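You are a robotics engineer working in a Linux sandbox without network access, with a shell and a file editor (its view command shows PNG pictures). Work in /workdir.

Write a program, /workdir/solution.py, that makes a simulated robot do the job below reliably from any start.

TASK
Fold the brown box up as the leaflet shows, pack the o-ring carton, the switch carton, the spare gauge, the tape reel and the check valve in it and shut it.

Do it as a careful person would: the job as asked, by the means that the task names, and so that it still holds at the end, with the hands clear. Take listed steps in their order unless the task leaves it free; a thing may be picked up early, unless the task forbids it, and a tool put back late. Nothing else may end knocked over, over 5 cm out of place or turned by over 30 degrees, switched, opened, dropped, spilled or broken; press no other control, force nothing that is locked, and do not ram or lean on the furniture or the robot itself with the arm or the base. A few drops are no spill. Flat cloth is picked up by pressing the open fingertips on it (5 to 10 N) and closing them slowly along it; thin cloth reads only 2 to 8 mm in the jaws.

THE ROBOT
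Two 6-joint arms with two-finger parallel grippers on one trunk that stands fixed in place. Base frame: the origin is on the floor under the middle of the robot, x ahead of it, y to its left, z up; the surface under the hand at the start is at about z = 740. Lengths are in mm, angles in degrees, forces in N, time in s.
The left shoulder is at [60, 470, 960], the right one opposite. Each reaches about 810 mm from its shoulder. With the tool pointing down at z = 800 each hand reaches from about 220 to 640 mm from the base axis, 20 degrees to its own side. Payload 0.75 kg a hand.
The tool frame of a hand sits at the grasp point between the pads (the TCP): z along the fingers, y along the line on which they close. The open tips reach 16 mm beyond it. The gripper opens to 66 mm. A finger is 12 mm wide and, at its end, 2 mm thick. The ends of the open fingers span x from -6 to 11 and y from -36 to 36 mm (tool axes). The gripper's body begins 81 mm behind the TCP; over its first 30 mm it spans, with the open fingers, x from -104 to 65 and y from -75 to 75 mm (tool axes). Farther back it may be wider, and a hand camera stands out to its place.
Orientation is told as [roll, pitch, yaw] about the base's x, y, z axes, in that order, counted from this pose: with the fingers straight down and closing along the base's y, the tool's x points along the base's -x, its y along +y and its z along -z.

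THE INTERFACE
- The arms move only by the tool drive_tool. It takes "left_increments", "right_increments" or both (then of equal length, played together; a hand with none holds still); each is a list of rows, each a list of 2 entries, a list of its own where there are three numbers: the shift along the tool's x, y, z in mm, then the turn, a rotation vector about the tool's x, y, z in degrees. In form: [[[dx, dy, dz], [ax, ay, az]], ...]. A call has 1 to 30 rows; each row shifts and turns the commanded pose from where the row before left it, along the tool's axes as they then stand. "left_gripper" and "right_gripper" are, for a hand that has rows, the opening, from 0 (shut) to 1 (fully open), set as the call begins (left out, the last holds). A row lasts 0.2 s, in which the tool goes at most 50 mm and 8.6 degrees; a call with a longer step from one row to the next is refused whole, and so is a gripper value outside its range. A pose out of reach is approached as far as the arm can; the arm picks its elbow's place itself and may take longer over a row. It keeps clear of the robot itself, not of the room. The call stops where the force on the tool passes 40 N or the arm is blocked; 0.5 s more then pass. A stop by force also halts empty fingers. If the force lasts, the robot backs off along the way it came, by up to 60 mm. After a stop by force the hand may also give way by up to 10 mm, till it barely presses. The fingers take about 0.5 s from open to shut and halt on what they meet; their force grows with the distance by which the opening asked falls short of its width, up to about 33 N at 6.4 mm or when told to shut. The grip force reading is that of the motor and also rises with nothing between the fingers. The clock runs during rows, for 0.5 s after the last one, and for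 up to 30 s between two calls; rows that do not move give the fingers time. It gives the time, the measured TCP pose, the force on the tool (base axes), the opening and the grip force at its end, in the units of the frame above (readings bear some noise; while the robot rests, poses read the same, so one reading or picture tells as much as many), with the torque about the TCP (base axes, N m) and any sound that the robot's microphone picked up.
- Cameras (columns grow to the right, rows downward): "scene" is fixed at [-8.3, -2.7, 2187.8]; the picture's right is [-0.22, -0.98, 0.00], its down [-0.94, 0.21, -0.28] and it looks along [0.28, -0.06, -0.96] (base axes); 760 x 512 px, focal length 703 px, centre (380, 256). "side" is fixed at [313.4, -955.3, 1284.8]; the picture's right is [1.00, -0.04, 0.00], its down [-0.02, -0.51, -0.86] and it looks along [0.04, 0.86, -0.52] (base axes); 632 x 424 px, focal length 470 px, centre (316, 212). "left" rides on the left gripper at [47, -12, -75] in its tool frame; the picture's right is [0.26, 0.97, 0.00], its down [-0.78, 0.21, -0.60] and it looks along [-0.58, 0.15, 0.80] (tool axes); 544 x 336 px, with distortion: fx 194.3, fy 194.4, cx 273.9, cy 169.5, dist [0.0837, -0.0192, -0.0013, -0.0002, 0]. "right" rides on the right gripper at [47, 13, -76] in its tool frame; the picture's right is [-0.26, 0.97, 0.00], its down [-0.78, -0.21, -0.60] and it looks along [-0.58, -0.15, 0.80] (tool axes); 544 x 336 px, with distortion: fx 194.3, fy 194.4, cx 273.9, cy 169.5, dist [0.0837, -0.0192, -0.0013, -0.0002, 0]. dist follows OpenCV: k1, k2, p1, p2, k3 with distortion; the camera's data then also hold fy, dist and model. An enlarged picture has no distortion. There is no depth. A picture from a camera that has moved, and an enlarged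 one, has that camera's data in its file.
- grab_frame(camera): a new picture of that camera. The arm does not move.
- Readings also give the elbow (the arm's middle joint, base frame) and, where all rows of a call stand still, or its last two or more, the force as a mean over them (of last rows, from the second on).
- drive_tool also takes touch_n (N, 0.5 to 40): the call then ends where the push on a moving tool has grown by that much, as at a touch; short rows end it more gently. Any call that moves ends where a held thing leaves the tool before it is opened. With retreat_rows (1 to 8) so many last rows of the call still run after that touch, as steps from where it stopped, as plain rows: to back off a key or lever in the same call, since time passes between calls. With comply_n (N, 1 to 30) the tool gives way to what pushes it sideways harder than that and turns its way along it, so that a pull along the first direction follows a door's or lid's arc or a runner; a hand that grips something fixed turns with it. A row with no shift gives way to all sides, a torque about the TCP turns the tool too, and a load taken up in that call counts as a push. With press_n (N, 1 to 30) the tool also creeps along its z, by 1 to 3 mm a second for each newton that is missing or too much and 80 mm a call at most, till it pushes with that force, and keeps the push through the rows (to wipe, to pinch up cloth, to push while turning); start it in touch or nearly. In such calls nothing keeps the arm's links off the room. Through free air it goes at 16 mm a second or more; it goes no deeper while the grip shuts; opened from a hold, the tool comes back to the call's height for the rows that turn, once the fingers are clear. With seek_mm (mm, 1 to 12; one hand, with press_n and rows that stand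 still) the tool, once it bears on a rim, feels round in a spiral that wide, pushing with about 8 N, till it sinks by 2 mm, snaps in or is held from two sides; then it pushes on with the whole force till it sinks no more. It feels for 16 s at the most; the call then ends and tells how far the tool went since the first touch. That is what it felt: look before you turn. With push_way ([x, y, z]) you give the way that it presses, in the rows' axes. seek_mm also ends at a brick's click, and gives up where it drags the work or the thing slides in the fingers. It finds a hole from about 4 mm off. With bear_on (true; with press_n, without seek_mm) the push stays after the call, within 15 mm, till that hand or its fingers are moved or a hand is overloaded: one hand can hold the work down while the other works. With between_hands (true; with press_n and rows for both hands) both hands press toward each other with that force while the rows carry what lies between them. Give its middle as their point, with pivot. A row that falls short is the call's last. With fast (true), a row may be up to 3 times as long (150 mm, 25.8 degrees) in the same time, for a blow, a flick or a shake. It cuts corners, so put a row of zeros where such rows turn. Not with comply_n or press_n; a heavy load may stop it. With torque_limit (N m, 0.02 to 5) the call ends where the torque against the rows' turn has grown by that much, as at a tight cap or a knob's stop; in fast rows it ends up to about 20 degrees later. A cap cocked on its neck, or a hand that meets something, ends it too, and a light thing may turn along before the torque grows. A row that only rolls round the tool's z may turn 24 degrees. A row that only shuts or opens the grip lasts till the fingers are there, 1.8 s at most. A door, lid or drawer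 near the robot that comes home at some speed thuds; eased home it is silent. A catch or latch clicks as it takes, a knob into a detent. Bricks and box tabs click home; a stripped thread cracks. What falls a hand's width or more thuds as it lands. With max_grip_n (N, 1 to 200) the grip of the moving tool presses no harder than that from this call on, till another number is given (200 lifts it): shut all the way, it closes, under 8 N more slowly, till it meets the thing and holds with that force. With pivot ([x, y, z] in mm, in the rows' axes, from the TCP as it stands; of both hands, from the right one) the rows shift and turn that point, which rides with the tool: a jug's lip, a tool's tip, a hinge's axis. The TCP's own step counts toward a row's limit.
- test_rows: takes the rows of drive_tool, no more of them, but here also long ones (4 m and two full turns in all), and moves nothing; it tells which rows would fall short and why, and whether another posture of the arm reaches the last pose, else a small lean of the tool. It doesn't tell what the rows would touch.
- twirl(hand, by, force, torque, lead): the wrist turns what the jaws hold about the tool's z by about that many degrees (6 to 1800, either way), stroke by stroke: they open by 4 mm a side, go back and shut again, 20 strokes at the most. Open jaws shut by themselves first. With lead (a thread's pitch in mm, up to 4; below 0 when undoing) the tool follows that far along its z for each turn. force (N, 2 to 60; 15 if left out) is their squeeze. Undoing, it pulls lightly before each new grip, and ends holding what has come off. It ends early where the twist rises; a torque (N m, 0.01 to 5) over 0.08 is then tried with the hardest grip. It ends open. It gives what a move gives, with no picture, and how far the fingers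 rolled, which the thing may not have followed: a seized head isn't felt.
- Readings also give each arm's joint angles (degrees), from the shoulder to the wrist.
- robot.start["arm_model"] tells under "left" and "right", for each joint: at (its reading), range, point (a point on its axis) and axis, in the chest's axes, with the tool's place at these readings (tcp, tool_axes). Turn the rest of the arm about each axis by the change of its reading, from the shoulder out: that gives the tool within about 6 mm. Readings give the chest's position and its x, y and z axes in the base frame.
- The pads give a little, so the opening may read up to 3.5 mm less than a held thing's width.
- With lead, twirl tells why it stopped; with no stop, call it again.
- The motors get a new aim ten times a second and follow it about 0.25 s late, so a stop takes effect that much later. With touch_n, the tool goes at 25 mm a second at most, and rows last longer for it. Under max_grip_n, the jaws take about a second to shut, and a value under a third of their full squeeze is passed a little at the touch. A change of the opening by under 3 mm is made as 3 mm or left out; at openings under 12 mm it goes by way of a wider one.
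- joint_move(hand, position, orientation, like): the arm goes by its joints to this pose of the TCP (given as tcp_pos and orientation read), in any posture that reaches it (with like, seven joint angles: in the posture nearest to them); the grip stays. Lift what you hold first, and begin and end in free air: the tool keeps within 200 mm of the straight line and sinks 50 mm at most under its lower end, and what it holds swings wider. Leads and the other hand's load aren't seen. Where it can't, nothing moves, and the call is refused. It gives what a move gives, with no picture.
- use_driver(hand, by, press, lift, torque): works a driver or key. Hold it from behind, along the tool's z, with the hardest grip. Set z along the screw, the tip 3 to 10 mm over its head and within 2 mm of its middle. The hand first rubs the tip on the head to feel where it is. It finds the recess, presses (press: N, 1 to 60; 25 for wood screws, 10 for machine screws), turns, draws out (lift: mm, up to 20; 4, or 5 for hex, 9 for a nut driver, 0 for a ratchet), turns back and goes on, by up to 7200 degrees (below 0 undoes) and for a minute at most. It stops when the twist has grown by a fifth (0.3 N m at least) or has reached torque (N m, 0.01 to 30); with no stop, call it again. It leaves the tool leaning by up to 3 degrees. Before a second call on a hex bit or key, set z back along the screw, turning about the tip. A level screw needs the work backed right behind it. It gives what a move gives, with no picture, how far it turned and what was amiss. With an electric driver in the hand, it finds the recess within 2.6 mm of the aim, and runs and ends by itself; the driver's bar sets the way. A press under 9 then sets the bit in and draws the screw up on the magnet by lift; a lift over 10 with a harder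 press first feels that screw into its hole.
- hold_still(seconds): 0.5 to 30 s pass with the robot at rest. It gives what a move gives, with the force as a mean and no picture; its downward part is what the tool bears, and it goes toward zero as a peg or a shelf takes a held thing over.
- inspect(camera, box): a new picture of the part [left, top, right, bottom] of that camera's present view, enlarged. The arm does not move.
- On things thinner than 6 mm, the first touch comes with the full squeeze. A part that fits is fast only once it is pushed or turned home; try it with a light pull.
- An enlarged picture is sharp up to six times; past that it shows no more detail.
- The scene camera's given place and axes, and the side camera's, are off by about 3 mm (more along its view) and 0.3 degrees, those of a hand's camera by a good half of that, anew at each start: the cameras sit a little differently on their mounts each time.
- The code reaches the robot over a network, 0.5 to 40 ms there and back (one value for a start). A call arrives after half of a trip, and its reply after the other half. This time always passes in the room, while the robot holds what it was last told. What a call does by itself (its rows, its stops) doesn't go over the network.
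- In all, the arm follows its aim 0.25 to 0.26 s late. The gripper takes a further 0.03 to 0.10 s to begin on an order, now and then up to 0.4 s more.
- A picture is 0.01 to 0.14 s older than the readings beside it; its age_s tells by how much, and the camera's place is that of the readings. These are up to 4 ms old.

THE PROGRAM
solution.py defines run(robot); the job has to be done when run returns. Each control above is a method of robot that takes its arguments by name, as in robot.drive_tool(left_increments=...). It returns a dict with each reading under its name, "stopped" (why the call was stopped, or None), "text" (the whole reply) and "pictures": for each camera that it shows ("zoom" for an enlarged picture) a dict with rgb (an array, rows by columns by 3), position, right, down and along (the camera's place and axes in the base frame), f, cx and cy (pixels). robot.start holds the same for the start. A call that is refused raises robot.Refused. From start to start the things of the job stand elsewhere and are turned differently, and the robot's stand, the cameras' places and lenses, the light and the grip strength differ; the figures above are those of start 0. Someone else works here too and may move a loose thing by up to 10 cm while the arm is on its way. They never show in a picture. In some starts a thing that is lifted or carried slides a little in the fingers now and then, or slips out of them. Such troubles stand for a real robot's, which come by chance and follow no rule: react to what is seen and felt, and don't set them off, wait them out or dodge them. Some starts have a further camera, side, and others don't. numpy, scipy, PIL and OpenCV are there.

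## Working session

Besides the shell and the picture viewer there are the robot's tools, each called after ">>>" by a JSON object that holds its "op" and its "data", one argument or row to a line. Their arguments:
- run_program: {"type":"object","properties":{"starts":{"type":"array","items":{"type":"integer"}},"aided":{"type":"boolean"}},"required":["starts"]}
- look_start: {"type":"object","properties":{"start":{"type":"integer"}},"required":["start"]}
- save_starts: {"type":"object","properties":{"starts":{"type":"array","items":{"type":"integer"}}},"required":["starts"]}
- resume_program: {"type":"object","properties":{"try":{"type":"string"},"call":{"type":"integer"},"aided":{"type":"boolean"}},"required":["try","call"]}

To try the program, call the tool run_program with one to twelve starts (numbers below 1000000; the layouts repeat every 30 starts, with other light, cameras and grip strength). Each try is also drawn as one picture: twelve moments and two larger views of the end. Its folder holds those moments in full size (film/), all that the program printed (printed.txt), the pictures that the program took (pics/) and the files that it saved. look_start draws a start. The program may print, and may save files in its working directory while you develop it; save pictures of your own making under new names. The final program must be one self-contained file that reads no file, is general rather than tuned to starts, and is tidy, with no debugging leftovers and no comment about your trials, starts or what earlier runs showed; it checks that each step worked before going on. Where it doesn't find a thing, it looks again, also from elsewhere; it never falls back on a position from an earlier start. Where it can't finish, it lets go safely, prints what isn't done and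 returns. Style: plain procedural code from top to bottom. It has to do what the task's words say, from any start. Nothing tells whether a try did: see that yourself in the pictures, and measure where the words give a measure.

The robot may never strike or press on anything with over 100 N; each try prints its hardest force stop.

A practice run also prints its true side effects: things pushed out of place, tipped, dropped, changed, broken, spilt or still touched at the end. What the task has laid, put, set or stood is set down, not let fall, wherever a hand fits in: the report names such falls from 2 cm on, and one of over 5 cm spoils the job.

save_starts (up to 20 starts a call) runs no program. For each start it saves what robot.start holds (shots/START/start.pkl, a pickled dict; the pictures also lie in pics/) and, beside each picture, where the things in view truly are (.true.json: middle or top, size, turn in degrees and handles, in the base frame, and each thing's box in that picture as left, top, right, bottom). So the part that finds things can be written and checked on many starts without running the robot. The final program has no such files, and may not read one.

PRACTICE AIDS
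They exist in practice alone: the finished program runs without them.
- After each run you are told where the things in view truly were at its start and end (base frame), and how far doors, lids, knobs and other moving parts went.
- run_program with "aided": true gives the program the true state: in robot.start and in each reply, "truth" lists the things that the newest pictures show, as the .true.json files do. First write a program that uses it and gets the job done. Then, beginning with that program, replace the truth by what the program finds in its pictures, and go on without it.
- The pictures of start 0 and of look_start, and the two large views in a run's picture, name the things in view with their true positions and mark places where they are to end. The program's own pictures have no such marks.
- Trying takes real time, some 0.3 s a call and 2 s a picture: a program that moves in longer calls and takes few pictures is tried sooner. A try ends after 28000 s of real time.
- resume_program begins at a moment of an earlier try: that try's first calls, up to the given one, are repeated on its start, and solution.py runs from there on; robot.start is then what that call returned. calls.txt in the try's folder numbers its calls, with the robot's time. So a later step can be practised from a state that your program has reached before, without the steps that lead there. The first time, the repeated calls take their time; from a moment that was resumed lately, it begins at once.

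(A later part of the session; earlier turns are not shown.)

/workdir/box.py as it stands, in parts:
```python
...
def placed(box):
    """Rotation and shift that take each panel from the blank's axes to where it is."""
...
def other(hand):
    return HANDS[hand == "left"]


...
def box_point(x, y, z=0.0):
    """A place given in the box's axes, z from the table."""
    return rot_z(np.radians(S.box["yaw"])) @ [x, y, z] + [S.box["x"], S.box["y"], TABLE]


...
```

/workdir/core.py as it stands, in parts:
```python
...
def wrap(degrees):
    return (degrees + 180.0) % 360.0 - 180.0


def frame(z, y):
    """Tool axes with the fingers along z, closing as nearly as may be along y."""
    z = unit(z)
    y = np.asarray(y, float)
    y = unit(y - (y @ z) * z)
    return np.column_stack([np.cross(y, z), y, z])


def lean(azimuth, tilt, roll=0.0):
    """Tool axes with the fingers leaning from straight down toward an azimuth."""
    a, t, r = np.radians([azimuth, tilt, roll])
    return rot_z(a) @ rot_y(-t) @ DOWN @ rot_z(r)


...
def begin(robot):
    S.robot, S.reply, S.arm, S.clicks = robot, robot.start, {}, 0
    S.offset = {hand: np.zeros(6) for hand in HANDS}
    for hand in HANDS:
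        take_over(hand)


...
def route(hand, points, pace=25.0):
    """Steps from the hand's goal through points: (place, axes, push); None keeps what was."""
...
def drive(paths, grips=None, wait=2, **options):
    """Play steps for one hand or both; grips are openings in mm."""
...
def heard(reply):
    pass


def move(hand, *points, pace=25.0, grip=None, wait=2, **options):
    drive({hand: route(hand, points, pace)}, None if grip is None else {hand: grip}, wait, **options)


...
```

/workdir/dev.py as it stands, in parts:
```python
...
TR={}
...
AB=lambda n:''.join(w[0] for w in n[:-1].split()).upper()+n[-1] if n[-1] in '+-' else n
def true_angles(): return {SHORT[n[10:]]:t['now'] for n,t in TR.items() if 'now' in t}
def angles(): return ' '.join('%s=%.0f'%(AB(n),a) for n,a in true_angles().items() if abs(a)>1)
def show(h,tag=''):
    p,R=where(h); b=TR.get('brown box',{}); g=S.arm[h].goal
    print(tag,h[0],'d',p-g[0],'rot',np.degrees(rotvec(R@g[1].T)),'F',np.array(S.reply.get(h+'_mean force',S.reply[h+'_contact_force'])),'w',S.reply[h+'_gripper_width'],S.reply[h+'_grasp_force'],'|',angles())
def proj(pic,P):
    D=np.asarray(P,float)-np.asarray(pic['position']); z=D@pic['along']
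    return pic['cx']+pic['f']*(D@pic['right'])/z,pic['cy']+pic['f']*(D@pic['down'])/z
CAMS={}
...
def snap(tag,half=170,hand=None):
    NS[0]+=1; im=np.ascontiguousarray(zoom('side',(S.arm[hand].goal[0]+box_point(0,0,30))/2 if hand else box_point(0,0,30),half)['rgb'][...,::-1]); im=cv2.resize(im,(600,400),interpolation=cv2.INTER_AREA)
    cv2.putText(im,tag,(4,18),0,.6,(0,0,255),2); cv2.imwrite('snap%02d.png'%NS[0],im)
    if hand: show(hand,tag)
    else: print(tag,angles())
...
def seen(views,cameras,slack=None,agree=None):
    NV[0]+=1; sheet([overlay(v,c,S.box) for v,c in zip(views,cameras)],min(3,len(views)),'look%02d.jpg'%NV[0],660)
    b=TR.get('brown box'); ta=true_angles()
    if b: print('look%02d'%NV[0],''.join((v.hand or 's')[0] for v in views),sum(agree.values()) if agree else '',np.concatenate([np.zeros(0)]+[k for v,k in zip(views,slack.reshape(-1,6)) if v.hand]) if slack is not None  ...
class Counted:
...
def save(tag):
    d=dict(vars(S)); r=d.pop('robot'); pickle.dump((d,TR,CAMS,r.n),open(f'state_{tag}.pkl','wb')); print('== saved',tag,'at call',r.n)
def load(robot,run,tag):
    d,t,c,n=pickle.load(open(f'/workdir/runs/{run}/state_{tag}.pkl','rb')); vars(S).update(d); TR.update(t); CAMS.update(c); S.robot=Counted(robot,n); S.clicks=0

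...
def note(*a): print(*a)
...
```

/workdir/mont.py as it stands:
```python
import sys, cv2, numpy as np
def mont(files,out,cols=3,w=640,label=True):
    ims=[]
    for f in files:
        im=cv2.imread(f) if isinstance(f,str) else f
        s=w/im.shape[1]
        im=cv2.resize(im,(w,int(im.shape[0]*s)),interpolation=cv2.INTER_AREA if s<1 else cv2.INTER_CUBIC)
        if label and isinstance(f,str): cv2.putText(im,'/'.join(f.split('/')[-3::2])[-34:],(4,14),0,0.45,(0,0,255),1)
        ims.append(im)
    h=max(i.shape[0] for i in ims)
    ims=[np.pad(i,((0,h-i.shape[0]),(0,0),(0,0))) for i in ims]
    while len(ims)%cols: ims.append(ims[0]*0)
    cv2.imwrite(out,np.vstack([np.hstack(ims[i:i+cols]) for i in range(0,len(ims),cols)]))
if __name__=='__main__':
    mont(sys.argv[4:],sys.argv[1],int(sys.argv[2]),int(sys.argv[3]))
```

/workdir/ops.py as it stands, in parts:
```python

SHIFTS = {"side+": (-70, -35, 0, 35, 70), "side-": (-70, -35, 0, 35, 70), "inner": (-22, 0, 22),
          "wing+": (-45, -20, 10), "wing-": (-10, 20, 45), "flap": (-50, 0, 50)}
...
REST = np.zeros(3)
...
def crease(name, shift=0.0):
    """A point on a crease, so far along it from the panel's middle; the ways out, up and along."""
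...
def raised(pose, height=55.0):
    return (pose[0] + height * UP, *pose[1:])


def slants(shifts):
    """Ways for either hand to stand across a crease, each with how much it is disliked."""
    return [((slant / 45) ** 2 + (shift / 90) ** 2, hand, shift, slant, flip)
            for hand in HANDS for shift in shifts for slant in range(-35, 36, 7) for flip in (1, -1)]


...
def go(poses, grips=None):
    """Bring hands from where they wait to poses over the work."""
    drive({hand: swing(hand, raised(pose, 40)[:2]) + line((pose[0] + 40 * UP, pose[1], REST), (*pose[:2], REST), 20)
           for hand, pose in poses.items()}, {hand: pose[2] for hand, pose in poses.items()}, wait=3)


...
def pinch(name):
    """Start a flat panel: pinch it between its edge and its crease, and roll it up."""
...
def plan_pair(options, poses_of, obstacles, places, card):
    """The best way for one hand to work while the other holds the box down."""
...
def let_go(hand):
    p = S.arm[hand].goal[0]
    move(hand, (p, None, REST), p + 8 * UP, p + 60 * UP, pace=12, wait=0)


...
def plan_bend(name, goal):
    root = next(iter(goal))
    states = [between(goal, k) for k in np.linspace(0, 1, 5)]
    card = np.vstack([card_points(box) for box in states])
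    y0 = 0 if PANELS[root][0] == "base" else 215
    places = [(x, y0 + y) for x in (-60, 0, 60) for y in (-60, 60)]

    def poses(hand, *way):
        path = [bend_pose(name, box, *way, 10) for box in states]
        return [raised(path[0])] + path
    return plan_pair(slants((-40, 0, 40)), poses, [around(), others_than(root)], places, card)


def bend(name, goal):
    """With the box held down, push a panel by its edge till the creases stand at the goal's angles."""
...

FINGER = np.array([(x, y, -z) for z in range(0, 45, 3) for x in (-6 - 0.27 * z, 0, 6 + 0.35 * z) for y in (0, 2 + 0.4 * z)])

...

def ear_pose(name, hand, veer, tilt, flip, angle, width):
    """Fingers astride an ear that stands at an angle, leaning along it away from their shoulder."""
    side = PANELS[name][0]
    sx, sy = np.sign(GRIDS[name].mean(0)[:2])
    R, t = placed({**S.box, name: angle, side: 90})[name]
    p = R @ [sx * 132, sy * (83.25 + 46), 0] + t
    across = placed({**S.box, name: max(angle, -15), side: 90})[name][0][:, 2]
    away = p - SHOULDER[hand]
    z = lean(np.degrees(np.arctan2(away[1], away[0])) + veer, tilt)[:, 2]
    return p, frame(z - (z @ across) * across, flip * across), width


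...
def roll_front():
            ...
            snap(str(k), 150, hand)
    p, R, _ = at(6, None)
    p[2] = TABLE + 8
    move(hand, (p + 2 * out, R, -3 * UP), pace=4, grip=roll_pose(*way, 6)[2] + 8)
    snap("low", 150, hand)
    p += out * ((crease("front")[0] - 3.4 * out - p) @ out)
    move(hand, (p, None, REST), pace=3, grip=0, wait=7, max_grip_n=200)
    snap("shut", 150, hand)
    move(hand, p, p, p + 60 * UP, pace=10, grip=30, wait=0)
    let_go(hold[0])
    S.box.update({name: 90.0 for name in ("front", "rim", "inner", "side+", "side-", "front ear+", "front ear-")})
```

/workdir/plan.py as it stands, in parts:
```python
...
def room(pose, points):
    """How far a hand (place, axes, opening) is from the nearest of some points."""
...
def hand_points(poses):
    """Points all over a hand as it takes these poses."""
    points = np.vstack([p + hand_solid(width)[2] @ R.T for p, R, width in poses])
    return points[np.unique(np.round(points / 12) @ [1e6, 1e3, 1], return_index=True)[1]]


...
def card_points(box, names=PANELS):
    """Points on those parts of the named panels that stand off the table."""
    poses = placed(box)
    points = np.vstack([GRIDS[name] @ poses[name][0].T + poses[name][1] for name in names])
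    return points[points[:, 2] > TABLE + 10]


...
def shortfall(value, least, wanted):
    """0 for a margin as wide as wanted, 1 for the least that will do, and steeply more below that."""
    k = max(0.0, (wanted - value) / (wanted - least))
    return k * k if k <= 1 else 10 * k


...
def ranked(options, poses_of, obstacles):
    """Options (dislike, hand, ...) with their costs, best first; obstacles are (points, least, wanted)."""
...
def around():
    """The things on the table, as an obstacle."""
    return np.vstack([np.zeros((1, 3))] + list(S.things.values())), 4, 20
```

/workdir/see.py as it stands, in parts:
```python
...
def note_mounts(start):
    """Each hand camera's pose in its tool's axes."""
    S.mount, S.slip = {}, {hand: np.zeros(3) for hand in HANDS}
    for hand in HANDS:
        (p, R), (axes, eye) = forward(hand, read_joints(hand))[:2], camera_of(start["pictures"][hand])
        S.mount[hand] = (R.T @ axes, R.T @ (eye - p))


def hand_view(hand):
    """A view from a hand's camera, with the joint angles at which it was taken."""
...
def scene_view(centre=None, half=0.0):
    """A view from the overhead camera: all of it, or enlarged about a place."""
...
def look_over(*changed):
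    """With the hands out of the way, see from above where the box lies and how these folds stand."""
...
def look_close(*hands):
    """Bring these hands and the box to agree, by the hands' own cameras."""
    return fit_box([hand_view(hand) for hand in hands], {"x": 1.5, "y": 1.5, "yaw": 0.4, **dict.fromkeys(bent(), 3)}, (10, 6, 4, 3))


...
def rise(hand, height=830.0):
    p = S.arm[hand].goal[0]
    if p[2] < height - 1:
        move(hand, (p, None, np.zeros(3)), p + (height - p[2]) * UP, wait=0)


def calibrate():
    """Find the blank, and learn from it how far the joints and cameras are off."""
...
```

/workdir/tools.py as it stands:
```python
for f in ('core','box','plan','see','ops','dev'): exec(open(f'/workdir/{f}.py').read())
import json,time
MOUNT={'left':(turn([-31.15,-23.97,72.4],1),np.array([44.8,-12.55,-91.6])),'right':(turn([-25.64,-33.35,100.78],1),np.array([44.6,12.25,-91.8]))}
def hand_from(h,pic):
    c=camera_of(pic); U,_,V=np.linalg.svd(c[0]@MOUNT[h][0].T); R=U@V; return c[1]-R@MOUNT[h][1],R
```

View /workdir/v/a.png

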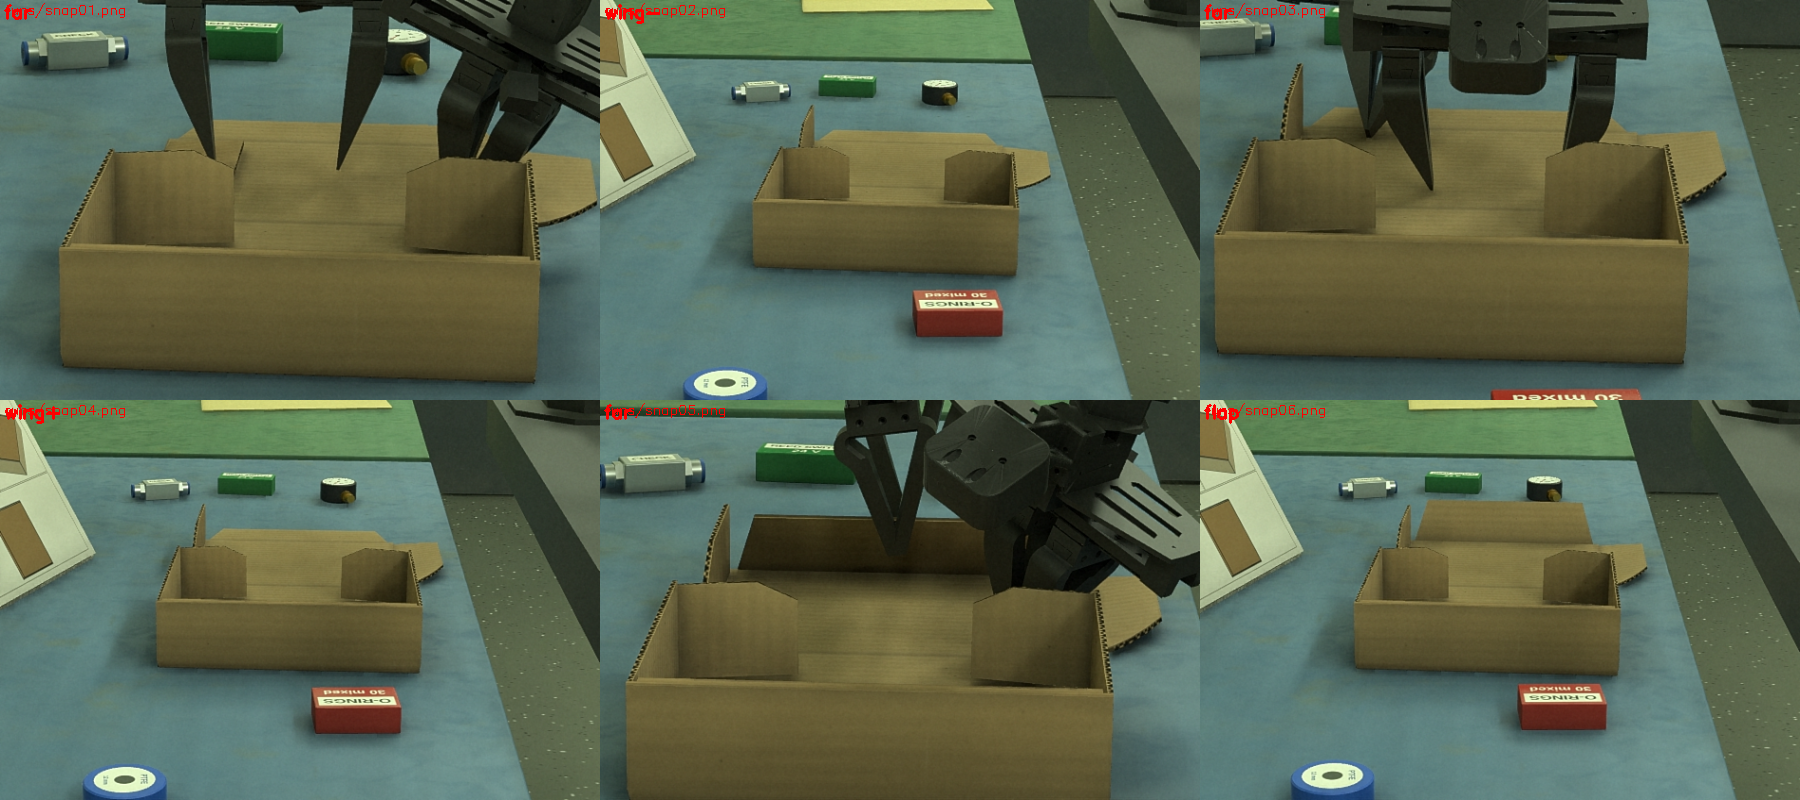

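```bash
cd /workdir
python3 - <<'E'
s=open('ops.py').read()
s=s.replace("return plan_pair(slants((-40, 0, 40)), poses","return plan_pair(slants(SHIFTS[name]), poses")
s=s.replace('"side+": (-70, -35, 0, 35, 70), "side-": (-70, -35, 0, 35, 70)','"side+": (-70, -35, 0, 35, 70), "side-": (-70, -35, 0, 35, 70)')
old=s[s.index('FINGER = '):s.index('def ear_pose')]
s=s.replace(old,'')
s=s.replace('''    move(hand, p, p, p + 60 * UP, pace=10, grip=30, wait=0)
    let_go(hold[0])
''','''    move(hand, p, p, p + 65 * UP, pace=10, grip=30, wait=0)
    rim = box_point(-way[0] * 0, -81.5, 57)
    move(hand, rim + 12 * UP, grip=0, wait=5)
    move(hand, rim, (rim, None, -26 * UP), pace=3)
    show(hand, "rim")
    let_go(hand)
    let_go(hold[0])
''')
s+='''

# How the lid comes over: the angles of the back wall and of the lid's own crease.
SWING = np.array([(0, 0), (30, 20), (60, 31), (85, 36), (90, 52), (90, 71), (90, 79), (90, 90)], float)


def lid_state(k, flap=None):
    back, lid = (np.interp(k, range(len(SWING)), column) for column in SWING.T)
    return {**S.box, "back": back, "lid": lid, "flap": S.box["flap"] if flap is None else flap}


def front_hand():
    return HANDS[int(np.cos(np.radians(S.box["yaw"])) > 0)]


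def clash(poses, boxes, skip):
    """How near a hand comes to the card, other than the panels it is to touch, as both move."""
    names = [name for name in PANELS if name not in skip]
    return shortfall(min(room(pose, card_points(box, names)) for pose, box in zip(poses, boxes)), 0, 10)


def wing_pose(wing, along, first, last, flip, k, width=10):
    """Fingers astride a wing, tilting farther as the lid comes over."""
    poses = placed(lid_state(k))
    (R, t), axes, tilt = poses[wing], poses["base"][0], np.radians(first + (last - first) * k / 3)
    p = R @ [np.sign(GRIDS[wing][0, 0]) * (97 + 20), 139.6 + along, 0] + t
    return p, frame(axes @ [0, np.sin(tilt), -np.cos(tilt)], flip * axes[:, 0]), width


def poke_pose(name, box, spot, way, veer, tilt, roll):
    """Shut fingertips on a spot of a panel's outer face, leaning toward the box's back (1) or front (-1)."""
    R, t = placed(box)[name]
    axes = lean(S.box["yaw"] + 90 * way + veer, tilt, roll)
    return R @ [*spot, -1.5 - abs(R[:, 2] @ axes) @ [5.5, 2, 0]] + t, axes, 0


def plan_lid():
    """How one hand swings the lid over by a wing, the other pushes it on, and the first tucks the flap in."""
    front, back = front_hand(), other(front_hand())
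    swings, pushes, tucks = [lid_state(k) for k in range(4)], [lid_state(k) for k in (3, 4, 5, 7)], [lid_state(5), lid_state(5, 108), lid_state(6, 104)]

    def swing_poses(hand, *way):
        return [raised(wing_pose(*way, 0, 30))] + [wing_pose(*way, k) for k in range(4)]

    def push_poses(hand, along, *way):
        return [poke_pose("lid", box, (0, 139.6 + along), -1, *way) for box in pushes]

    def tuck_poses(hand, *way):
        return [poke_pose("flap", box, (0, 302.5 + 25), 1, *way) for box in tucks]
    leans = [(veer, tilt, roll) for veer in (-30, -15, 0, 15, 30) for tilt in (40, 50, 60) for roll in (-90, 0, 90, 180)]
    ways = [(wing, along, first, last, flip) for wing in ("wing+", "wing-") for along in (70, 95, 120)
            for first in (25, 40, 50) for last in (60, 70, 80) for flip in (1, -1)]
    swing = ranked([(clash(swing_poses(front, *way)[1:], swings, way[:1]), front, *way) for way in ways], swing_poses, [around()])[0]
    tuck = ranked([((way[0] / 30) ** 2 + clash(tuck_poses(front, *way), tucks, ["flap"]), front, *way) for way in leans], tuck_poses, [around()])[0]
    busy = hand_points(swing_poses(*swing[1])[-1:] + tuck_poses(*tuck[1]))
    push = ranked([((way[0] / 40) ** 2, back, 100, *way) for way in leans], push_poses, [around()])[0]
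    return swing[0] + tuck[0] + push[0], swing[1], push[1], tuck[1]


def shut_lid():
    """Swing the lid over, guide its flap in behind the front wall and press it shut."""
    cost, (front, *swing_way), (back, along, *push_way), (_, *tuck_way) = plan_lid()
    note("lid", round(cost, 2), swing_way, push_way, tuck_way)

    def push(k, gap=0.0):
        p, R, _ = poke_pose("lid", lid_state(k), (0, 139.6 + along), -1, *push_way)
        return p - gap * placed(lid_state(k))["lid"][0][:, 2], R

    def tuck(k, flap, gap=0.0, force=0.0):
        box = lid_state(k, flap)
        (p, R, _), inward = poke_pose("flap", box, (0, 302.5 + 25), 1, *tuck_way), placed(box)["flap"][0][:, 2]
        return p - gap * inward, R, force * inward
    p, R, _ = wing_pose(*swing_way, 0)
    go({front: (p - 50 * R[:, 2], R, 30)})
    look_close(front)
    move(front, wing_pose(*swing_way, 0)[:2], pace=8)
    move(front, grip=0, wait=7, max_grip_n=8)
    snap("grip", 250, front)
    for k in (1, 2, 3):
        move(front, *[wing_pose(*swing_way, j)[:2] for j in np.linspace(k - 1, k, 12)], pace=8)
        snap("swing", 250, front)
    go({back: (*push(3, 60), 0)})
    move(back, push(3, 10), push(3, 1), pace=8)
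    snap("met", 250, back)
    p, R, _ = S.arm[front].goal
    move(front, grip=24, wait=3)
    move(front, p - 70 * R[:, 2], pace=12, wait=0)
    snap("left", 250, back)
    drive({front: swing(front, tuck(5, None, 60)[:2])}, {front: 0})
    for k in (4, 5):
        move(back, *[push(j) for j in np.linspace(k - 1, k, 8)], pace=5)
        snap("push", 200, back)
    S.box.update(lid_state(5))
    look_close(front)
    move(front, tuck(5, None, 10), pace=8, wait=0)
    move(front, *[tuck(5, flap, 0, (flap - 55) / 35) for flap in np.linspace(S.box["flap"], 108, 12)], pace=4)
    snap("tucked", 150, front)
    steps = np.linspace(0, 1, 8)
    drive({front: route(front, [tuck(5 + j, 108 - 4 * j, 0, 1.5) for j in steps], 4), back: route(back, [push(5 + j) for j in steps], 4)})
    snap("in", 150, front)
    p, R, _ = S.arm[front].goal
    move(front, (p - 40 * R[:, 2], R, REST), pace=8, wait=0)
    move(back, *[push(k) for k in np.linspace(6, 7, 6)], (push(7)[0], None, -8 * UP), pace=4)
    snap("pressed", 150, back)
    let_go(back)
    S.box.update(lid_state(7, 90), **{"wing+": 90, "wing-": 90})
'''
open('ops.py','w').write(s)
E
cat > t9.py <<'E'
exec(open('/workdir/tools.py').read())
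d,t,c,n=pickle.load(open('runs/050_start11/state_flap.pkl','rb')); vars(S).update(d); TR.update(t)
S.things={}
B={**S.box,'wing+':92,'wing-':92}
for x,y,yaw in ((385,0,180),(385,30,180),(385,60,180),(385,100,180),(412,137,180),(410,30,180),(385,30,170),(385,30,190)):
    S.box={**B,'x':x,'y':y,'yaw':yaw}; t0=time.time()
    print(x,y,yaw,plan_lid(),round(time.time()-t0))
E
python3 t9.py
```

```text
385 0 180 (np.float64(12.19165511925091), ('left', 'wing+', 70, 40, 60, -1), ('right', 100, 0, 40, 0), ('left', 0, 50, 90)) 1
385 30 180 (np.float64(0.4870536871492287), ('left', 'wing+', 70, 40, 60, -1), ('right', 100, 0, 40, 0), ('left', 0, 50, 90)) 1
385 60 180 (np.float64(0.4080122549747254), ('left', 'wing+', 95, 50, 70, -1), ('right', 100, 0, 40, 0), ('left', 0, 50, 90)) 1
385 100 180 (np.float64(0.367706883142247), ('left', 'wing+', 70, 40, 60, -1), ('right', 100, 0, 40, 0), ('left', 0, 50, 90)) 1
412 137 180 (np.float64(0.39716934374704854), ('left', 'wing+', 95, 50, 70, -1), ('right', 100, 0, 60, 180), ('left', 0, 50, 90)) 1
410 30 180 (np.float64(0.7633920887616984), ('left', 'wing+', 70, 40, 60, -1), ('right', 100, 0, 40, 0), ('left', 0, 50, 90)) 1
385 30 170 (np.float64(0.3056171316225031), ('left', 'wing+', 70, 40, 70, -1), ('right', 100, 0, 60, -90), ('left', 0, 50, -90)) 1
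385 30 190 (np.float64(2.5710156366481582), ('left', 'wing+', 70, 40, 60, -1), ('right', 100, 0, 40, 0), ('left', 0, 50, -90)) 1
```

```bash
cd /workdir; python3 - <<'E'
s=open('dev.py').read()
s=s.replace("def angles(): return ' '.join('%s=%.0f'%(AB(n),a) for n,a in true_angles().items() if abs(a)>1)",
"LAST={}\ndef angles():\n    ta=true_angles(); b=TR.get('brown box'); r=' '.join('%s=%.0f'%(AB(n),a) for n,a in ta.items() if abs(a-LAST.get(n,0))>.9); LAST.update({n:a for n,a in ta.items() if abs(a-LAST.get(n,0))>.9})\n    if b:\n        v=np.r_[b['centre'],b['yaw']]\n        if abs(wrap(v-LAST.get('b',0))).max()>.9: LAST['b']=v; r+=' box %s'%v\n    return r")
s=s.replace("if abs(S.box[n])>1.5 or abs(ta.get(n,0))>1.5))","if abs(S.box[n]-ta.get(n,0))>3.5 and n not in ('rim','inner')))")
s=s.replace("S.clicks=0","S.clicks=0; angles()")
open('dev.py','w').write(s)
E
cat > solution.py <<'E'
for f in ('core','box','plan','see','ops','dev'): exec(open(f'/workdir/{f}.py').read())
def start(n):
    for _ in range(3):
        pinch(n); look_over(n)
        if S.box[n]>15: break
def run(robot):
    load(robot,'050_start11','flap')
    for n,g in (('wing+',170),):
        start(n); bend(n,{n:g}); look_over(n); snap(n,250)
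    S.box.update({'wing+':92,'wing-':92})
    save('wings')
    shut_lid(); snap('end'); look_over(); S.robot.hold_still(seconds=10); snap('end')
E
```

```text
(no output)
```

>>> {"op": "resume_program", "data": {
  "try": "050_start11",
  "call": 421,
  "aided": true
}}

```text
start 11: the program ran to its end; ended at 1144 s after 78 calls; force stops 0; side effects: none; picture: runs/051_start11/film.png
truly, at the start (base frame, mm): brown box middle [451.0, 29.0, 741.0], turned 180.0 degrees; o-ring carton middle [356.0, 317.0, 750.0], turned 5.0 degrees; brown box inside top [451.0, 27.0, 743.0], turned 180.0 degrees; switch carton middle [476.0, -413.0, 750.0], turned 175.0 degrees; spare gauge middle [365.0, -374.0, 751.0], turned -156.0 degrees; tape reel middle [500.0, 465.0, 748.0], turned 98.0 degrees; check valve middle [576.0, -376.0, 750.0], turned -162.0 degrees; brown box right front ear middle [324.0, 142.0, 741.0], turned to -0.0 degrees (shut 90.0, open 0.0); brown box right side middle [323.0, 29.0, 741.0], turned to 0.0 degrees (shut 90.0, open 0.0); brown box front wall middle [452.0, 142.0, 741.0], turned to -0.0 degrees (shut 90.0, open 0.0); brown box right back ear middle [323.0, -83.0, 741.0], turned to 0.0 degrees (shut 90.0, open 0.0); brown box right lid wing middle [333.0, -195.0, 741.0], turned to 0.0 degrees (shut 90.0, open 0.0); brown box wall top middle [452.0, 172.0, 741.0], turned to -0.0 degrees (shut 90.0, open 0.0); brown box inner wall middle [452.0, 201.0, 741.0], turned to -0.0 degrees (shut 90.0, open 0.0); brown box back wall middle [451.0, -85.0, 741.0], turned to -0.0 degrees (shut 90.0, open 0.0); brown box lid middle [450.0, -193.0, 741.0], turned to 0.0 degrees (shut 90.0, open 0.0)
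truly, at the end (base frame, mm): brown box middle [419.0, 295.0, 761.0], turned 178.0 degrees; o-ring carton middle [356.0, 318.0, 750.0], turned 5.0 degrees; brown box inside top [419.0, 293.0, 762.0], turned 178.0 degrees; switch carton middle [476.0, -413.0, 750.0], turned 175.0 degrees; spare gauge middle [365.0, -374.0, 751.0], turned -156.0 degrees; tape reel middle [500.0, 465.0, 748.0], turned 98.0 degrees; check valve middle [576.0, -376.0, 750.0], turned -162.0 degrees; brown box wall top middle [423.0, 375.0, 819.0], turned to 91.4 degrees (shut 90.0, open 0.0); brown box front wall middle [423.0, 380.0, 793.0], turned to 89.5 degrees (shut 90.0, open 0.0); brown box inner wall middle [422.0, 373.0, 793.0], turned to 87.8 degrees (shut 90.0, open 0.0); brown box right side middle [318.0, 297.0, 788.0], turned to 89.3 degrees (shut 90.0, open 0.0); brown box left side middle [521.0, 290.0, 787.0], turned to 89.3 degrees (shut 90.0, open 0.0); brown box right back ear middle [343.0, 207.0, 783.0], turned to 79.0 degrees (shut 90.0, open 0.0)
truly, parts that move: brown box right front ear turns from 90 (shut) to 0 (open) degrees: -0 at the start, -0 to -0 on the way, -0 at the end; brown box right side turns from 90 (shut) to 0 (open) degrees: 0 at the start, 0 to 89.4 on the way, 89.3 at the end; brown box front wall turns from 90 (shut) to 0 (open) degrees: -0 at the start, -0 to 89.5 on the way, 89.5 at the end; brown box right back ear turns from 90 (shut) to 0 (open) degrees: 0 at the start, 0 to 79.2 on the way, 79 at the end; brown box right lid wing turns from 90 (shut) to 0 (open) degrees: 0 at the start, 0 to 172 on the way, 83.7 at the end; brown box wall top turns from 90 (shut) to 0 (open) degrees: -0 at the start, -0 to 91.6 on the way, 91.4 at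 the end; brown box inner wall turns from 90 (shut) to 0 (open) degrees: -0 at the start, -0 to 87.8 on the way, 87.8 at the end; brown box back wall turns from 90 (shut) to 0 (open) degrees: -0 at the start, -0.1 to 4.1 on the way, 0.1 at the end
80(92)
shut 0.0 0.2 r d [ 0.2 -0.2 -0.4] rot [-0.2  0.5 -0.4] F [-2.2 -3.7 18.6] w 48.6 10.5 |  box [412. 137. 742. 179.]
rolled r d [-3.   0.1 -0.7] rot [-1.3 -2.3  3. ] F [-9.2 -4.1 17.1] w 41.3 7.7 | W+=53 box [ 410.  139.  742. -180.]
look02 s 169 [] err [-3.2  2.7  0.7] BE+=87(79) BE-=85(80) W+=19(24) W-=80(91)
look03 ss 256 [] err [-3.4  3.1  0.7] BE+=87(79) BE-=85(80) W-=80(91)
bend wing+ 2.29 left [10, 28, -1] ('right', -60, 275, 40, 25, 90)
look04 l 60 [ 0.   0.   0.  -0.  -0.1 -0. ] err [-3.2  3.2  0.8] BE+=87(79) BE-=85(80) W-=80(91)
press -5.7 l d [8.4 6.6 0.9] rot [ 1.1 -1.4 -0.5] F [-5.2  6.   9.2] w 65.9 0.1 | W+=172 flap=60 box [ 419.  140.  742. -179.]
far l d [8.4 6.6 0.9] rot [ 1.1 -1.4 -0.5] F [-5.2  6.   9.2] w 65.9 0.1 | 
look05 s 140 [] err [-3.9  1.8  0.4] BE+=87(79) BE-=85(80) W-=80(91)
look06 ss 209 [] err [-4.2  1.9  0.5] BE+=87(79) BE-=85(80) W-=80(91)
wing+ W+=92
== saved wings at call 457
lid 0.51 ['wing+', 70, 40, 60, -1] [-15, 50, 180] [0, 40, -90]
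look07 l 32 [ 0.   0.1 -0.   0.1  0.1  0. ] err [-4.3  2.2  0.4] BE+=87(79) BE-=85(80)
grip l d [ 0.1 -2.5  1.8] rot [-0.2 -0.  -0.1] F [-1.2  1.9  1.4] w 2.4 7.9 | W+=90 box [ 419.  139.  742. -179.]
swing l d [ 0.2 -0.6 -0.8] rot [ 0.4 -0.3 -0.2] F [ 2.2 -3.4 -2. ] w 2.4 7.6 | W+=79 box [419. 181. 770. 179.]
swing l d [-0.3 -0.3 -2. ] rot [ 0.6  0.1 -0. ] F [ 2.4 -2.5 -2. ] w 2.4 7.9 | W+=81 box [418. 245. 774. 178.]
swing l d [ 0.1  0.4 -1.5] rot [ 0.4 -0.3 -0. ] F [ 0.2 -0.9  1.6] w 2.4 7.6 | W+=84 back=4 lid=6 box [421. 295. 764. 178.]
met r d [-0.3 -1.7  0.7] rot [-0.  -0.2  0. ] F [-2.6 -3.8  1.3] w 0.3 0.1 |  box [421. 296. 764. 178.]
left r d [-0.3 -1.1  1. ] rot [-0.  -0.2  0.1] F [-2.5 -2.2  1.3] w 0.3 0.0 | back=0 lid=-0 box [419. 295. 761. 178.]
push r d [-1.2 -1.   0.3] rot [-0.  -0.1  0.2] F [-3.  -4.7  1. ] w 0.3 0.2 | 
push r d [-0.4 -0.5  0.1] rot [-0.1 -0.   0.2] F [-3.2 -4.9  1.3] w 0.3 0.0 | 
look08 l 0 [0. 0. 0. 0. 0. 0.] err [  -4.3 -152.8    3.4] BE+=87(79) BE-=85(80) back=90(0) lid=71(-0) W+=92(84)
tucked l d [-1.6 -6.2  1.9] rot [-0.2  0.1 -0.2] F [-2.7  1.   0.5] w 0.0 25.7 | 
in l d [-2.1 -6.4  1.7] rot [-0.5  0.1 -0.3] F [ 0.7 -0.3  1.3] w 0.0 25.6 | 
pressed r d [ -6.5  -9.  -22.9] rot [-3.2  0.1  2.1] F [0.8 0.8 0.8] w 0.3 0.1 | 
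end 
look09 s 6 [] err [  -3.  -152.9   -3.4] BE+=87(79) BE-=85(80) back=90(0) lid=90(-0) W+=90(84) flap=90(60)
look10 s 7 [] err [  -3.4 -152.8   -4.8] BE+=87(79) BE-=85(80) back=90(0) lid=90(-0) W+=90(84) flap=90(60)
end
```

```bash
cd /workdir
cat > t9.py <<'E'
import json,numpy as np,glob
np.set_printoptions(precision=0,suppress=True,linewidth=170)
for s in range(20):
    T={t['name']:t for f in glob.glob(f'shots/{s}/pics/*scene*.true.json') for t in (lambda d:d if isinstance(d,list) else d.get('things',d))(json.load(open(f)))}
    r=[]
    for n in ('o-ring carton','tape reel','switch carton','spare gauge','check valve'):
        if n not in T: r.append('   --missing--     '); continue
        t=T[n]; c=np.array(t['centre']); sh=np.array([60,470*np.sign(c[1])]); d=c[:2]-sh
        yaw=t['yaw']+(90 if t['size'][1]>t['size'][0] else 0)
        r.append('%3.0f,%4.0f d%3.0f a%3.0f'%(c[0],c[1],np.linalg.norm(d),(yaw-np.degrees(np.arctan2(d[1],d[0]))+90)%180-90))
    l=T.get('box leaflet')
    print('%2d'%s,' | '.join(r), l and (np.array(l['centre']),round(l['yaw'])))
print(T['spare gauge'],T['box leaflet'] if 'box leaflet' in T else '')
E
python3 t9.py
```

```text
 0 360, 293 d348 a -5 | 291, 381 d248 a 47 | 650,-234 d635 a-14 | 391,-499 d332 a 32 | 244,-366 d211 a 69 None
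 1 403, 338 d368 a-40 | 641, 404 d585 a-12 | 512,-358 d466 a 56 | 427,-325 d395 a-71 | 335,-287 d330 a-73 None
 2 528, 314 d493 a 40 | 339, 315 d319 a-90 | 309,-334 d284 a-63 | 353,-452 d294 a 38 | 398,-341 d362 a-13 None
 3 306, 309 d294 a 55 | 466, 343 d425 a-14 | 652,-272 d624 a 47 | 365,-387 d316 a-21 | 530,-437 d471 a 10 None
 4 393, 314 d368 a 19 | 401, 428 d344 a-11 | 631,-283 d601 a 59 | 431,-486 d371 a  3 | 556,-348 d511 a 57 None
 5 353, 339 d321 a 16 | 445, 494 d386 a 76 | 357,-520 d301 a 53 | 403,-343 d366 a-62 | 541,-499 d482 a-26 None
 6 478, 546 d425 a-17 | 406, 445 d347 a-30 | 387,-246 d396 a-33 | 619,-233 d607 a-28 | 468,-281 d450 a-70 None
 7 449, 460 d389 a 18 | 330, 330 d304 a-85 | 427,-452 d367 a 62 | 295,-337 d270 a-74 | 662,-264 d636 a-82 None
 8 480, 500 d421 a-40 | 558, 318 d521 a 12 | 404,-388 d354 a-35 | 311,-356 d276 a-74 | 713,-228 d696 a-24 None
 9 475, 353 d431 a  7 | 580, 349 d534 a-31 | 387,-437 d329 a 27 | 469,-393 d416 a 66 | 364,-351 d326 a 10 None
10 422, 409 d367 a -4 | 548, 375 d497 a-67 | 339,-378 d294 a-55 | 522,-504 d463 a -5 | 592,-276 d566 a  7 None
11 356, 317 d333 a 32 | 500, 465 d440 a-81 | 476,-413 d420 a-13 | 365,-374 d320 a-83 | 576,-376 d524 a  8 None
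12 350, 401 d298 a  5 | 613, 315 d574 a 47 | 598,-351 d551 a-49 | 474,-434 d416 a 47 | 344,-350 d308 a-38 None
13 516, 391 d463 a-60 | 424, 425 d367 a-11 | 407,-316 d380 a 76 | 224,-210 d307 a -9 | 380,-427 d323 a 41 None
14 334, 381 d288 a-79 | 522, 297 d493 a-64 | 413,-352 d372 a-35 | 401,-489 d342 a 26 | 643,-396 d588 a-72 None
15 418, 339 d381 a -6 | 594, 458 d534 a-45 | 499,-368 d451 a 65 | 678,-350 d630 a 38 | 396,-369 d351 a 68 None
16 339, 341 d307 a 38 | 454, 391 d402 a 12 | 340,-332 d312 a 36 | 685,-246 d664 a 33 | 429,-425 d372 a 26 None
17 484, 454 d424 a 80 | 566, 473 d506 a 79 | 330,-224 d365 a 52 | 416,-424 d359 a 31 | 666,-177 d673 a-31 None
18 392, 438 d334 a-15 | 360, 308 d341 a  1 | 293,-360 d258 a 44 | 458,-373 d410 a 21 | 633,-291 d600 a-62 None
19 300, 287 d302 a-16 | 439, 315 d409 a 13 | 441,-430 d383 a 63 | 561,-368 d511 a-33 | 291,-377 d249 a-10 None
{'name': 'spare gauge', 'centre': [561.0, -368.0, 751.0], 'size': [42.0, 57.0, 22.0], 'yaw': -111.0, 'tilt': 0, 'foot_top_z': [740.0, 762.0], 'box': [516, 195, 538, 216]} 
```

```bash
cd /workdir; python3 mont.py v/a.png 3 660 $(for s in 0 3 4 7 8 13 15 17 18; do ls shots/$s/pics/*scene.png; done)
```

```text
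(no output)
```

View /workdir/v/a.png

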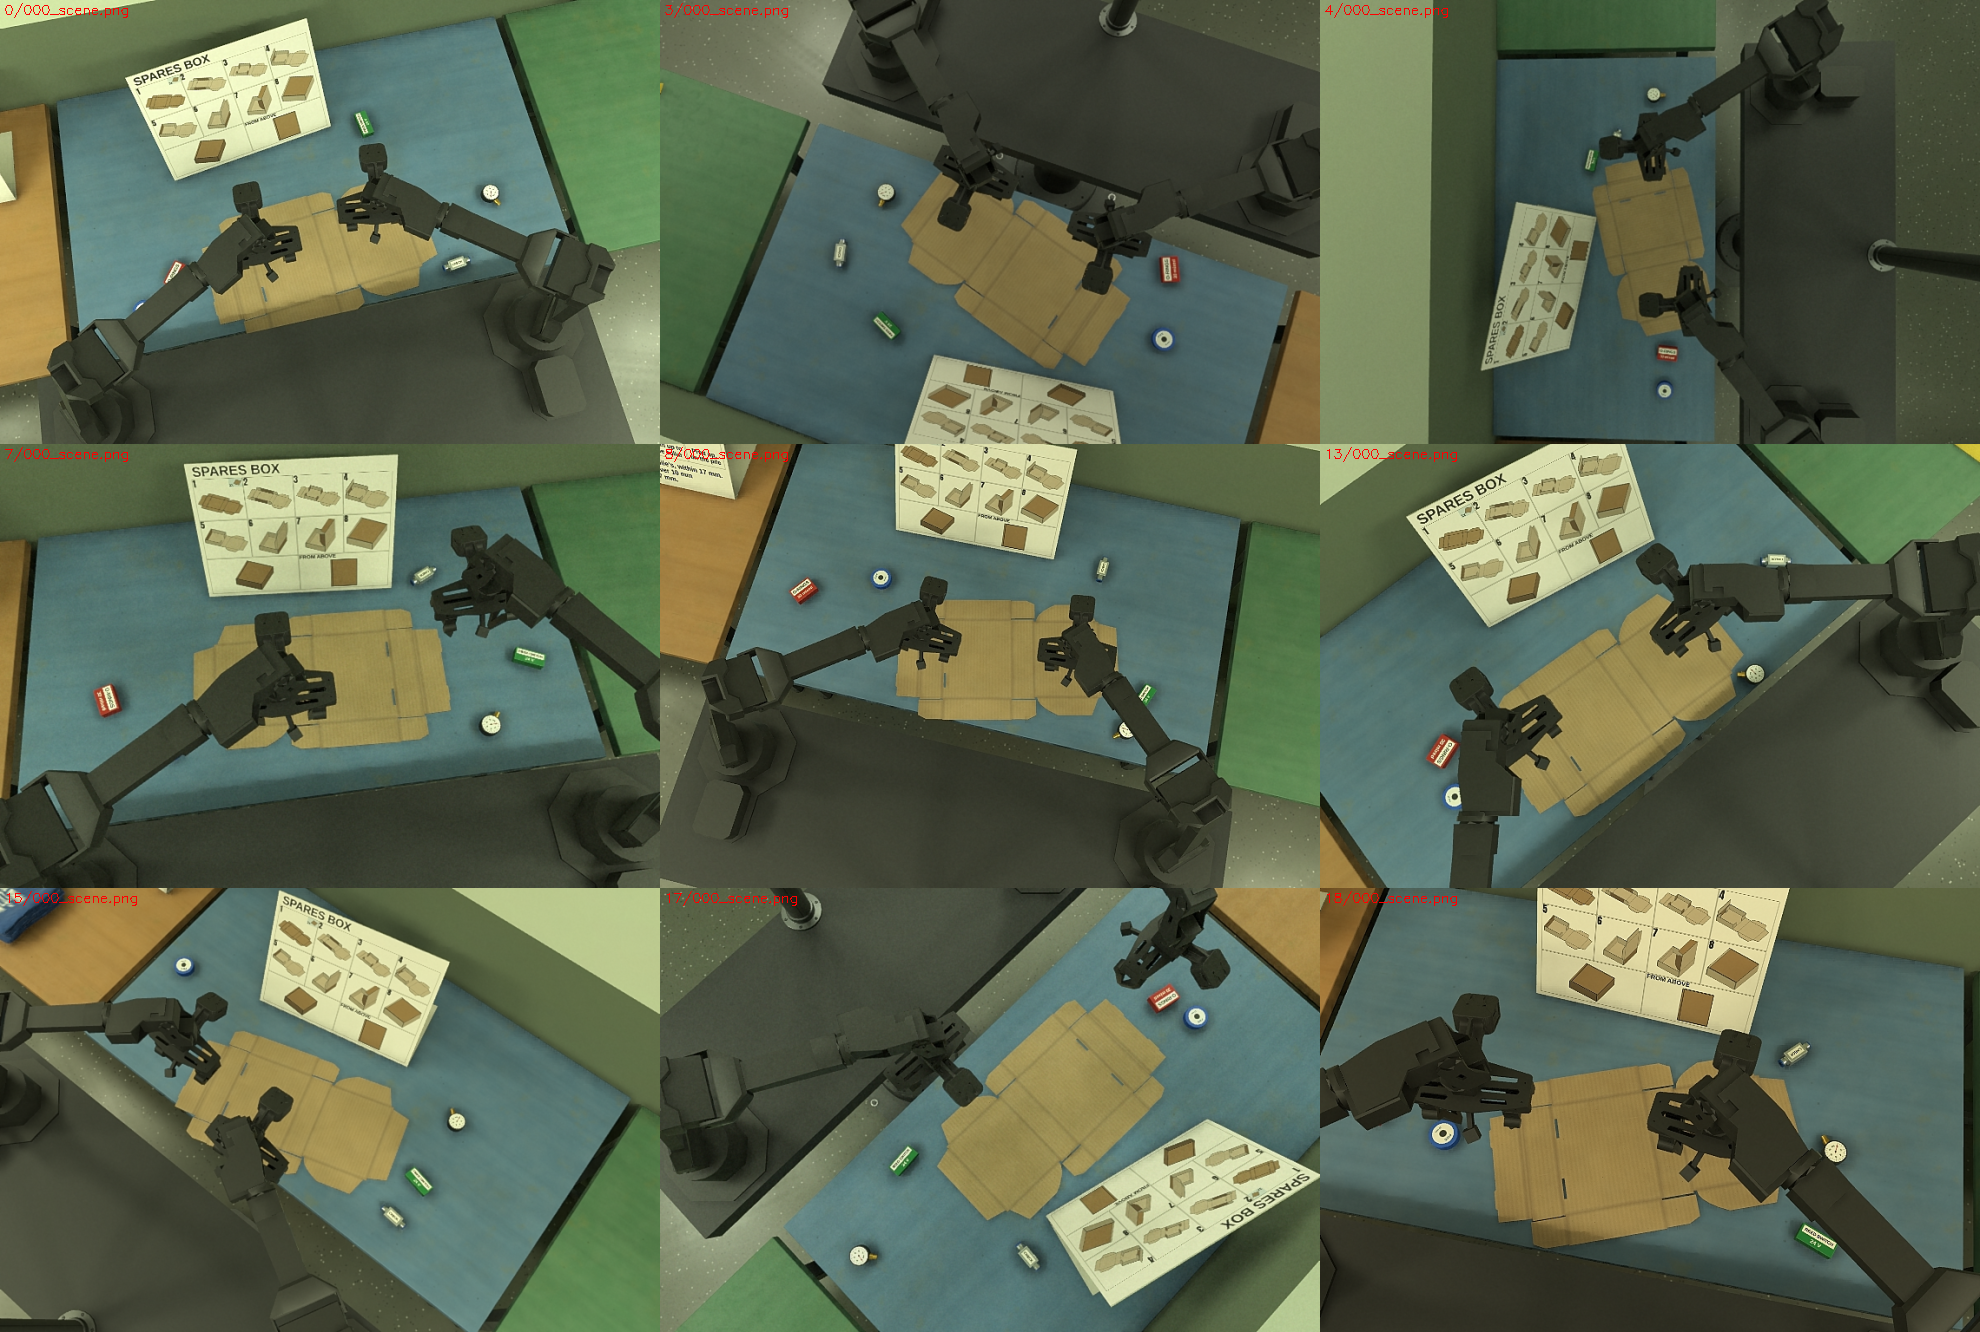

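```bash
cd /workdir; cat > solution.py <<'E'
for f in ('core','box','plan','see','ops','dev'): exec(open(f'/workdir/{f}.py').read())
def run(robot):
    S.reply=robot.start; note_mounts(robot.start); heard(robot.start); begin(Counted(robot)); calibrate()
    data={'full':scene_view(),'zoom':{},'hand':{}}
    save('cal')
    names=['o-ring carton','tape reel','switch carton','spare gauge','check valve']
    for n in names:
        if n in TR: data['zoom'][n]=scene_view(np.array(TR[n]['centre']),110)
    for n in names:
        if n not in TR: continue
        t=TR[n]; c=np.array(t['centre']); h=HANDS[int(c[1]<0)]; a=c-SHOULDER[h]; d=np.hypot(*a[:2]); az=np.degrees(np.arctan2(a[1],a[0]))
        yaw=t['yaw']+(90 if t['size'][1]>t['size'][0] else 0)
        R=lean(az,np.clip((d-500)/4,0,40),(az-yaw+90)%180-90)
        drive({h:swing(h,(c-70*R[:,2],R))},{h:66},wait=4); data['hand'][n]=hand_view(h); rise(h,880)
    for v in [data['full'],*data['zoom'].values(),*data['hand'].values()]: v.card=v.brown=None
    data['truth']=dict(TR); data['box']=dict(S.box)
    pickle.dump(data,open('data.pkl','wb'))
E
```

```text
(no output)
```

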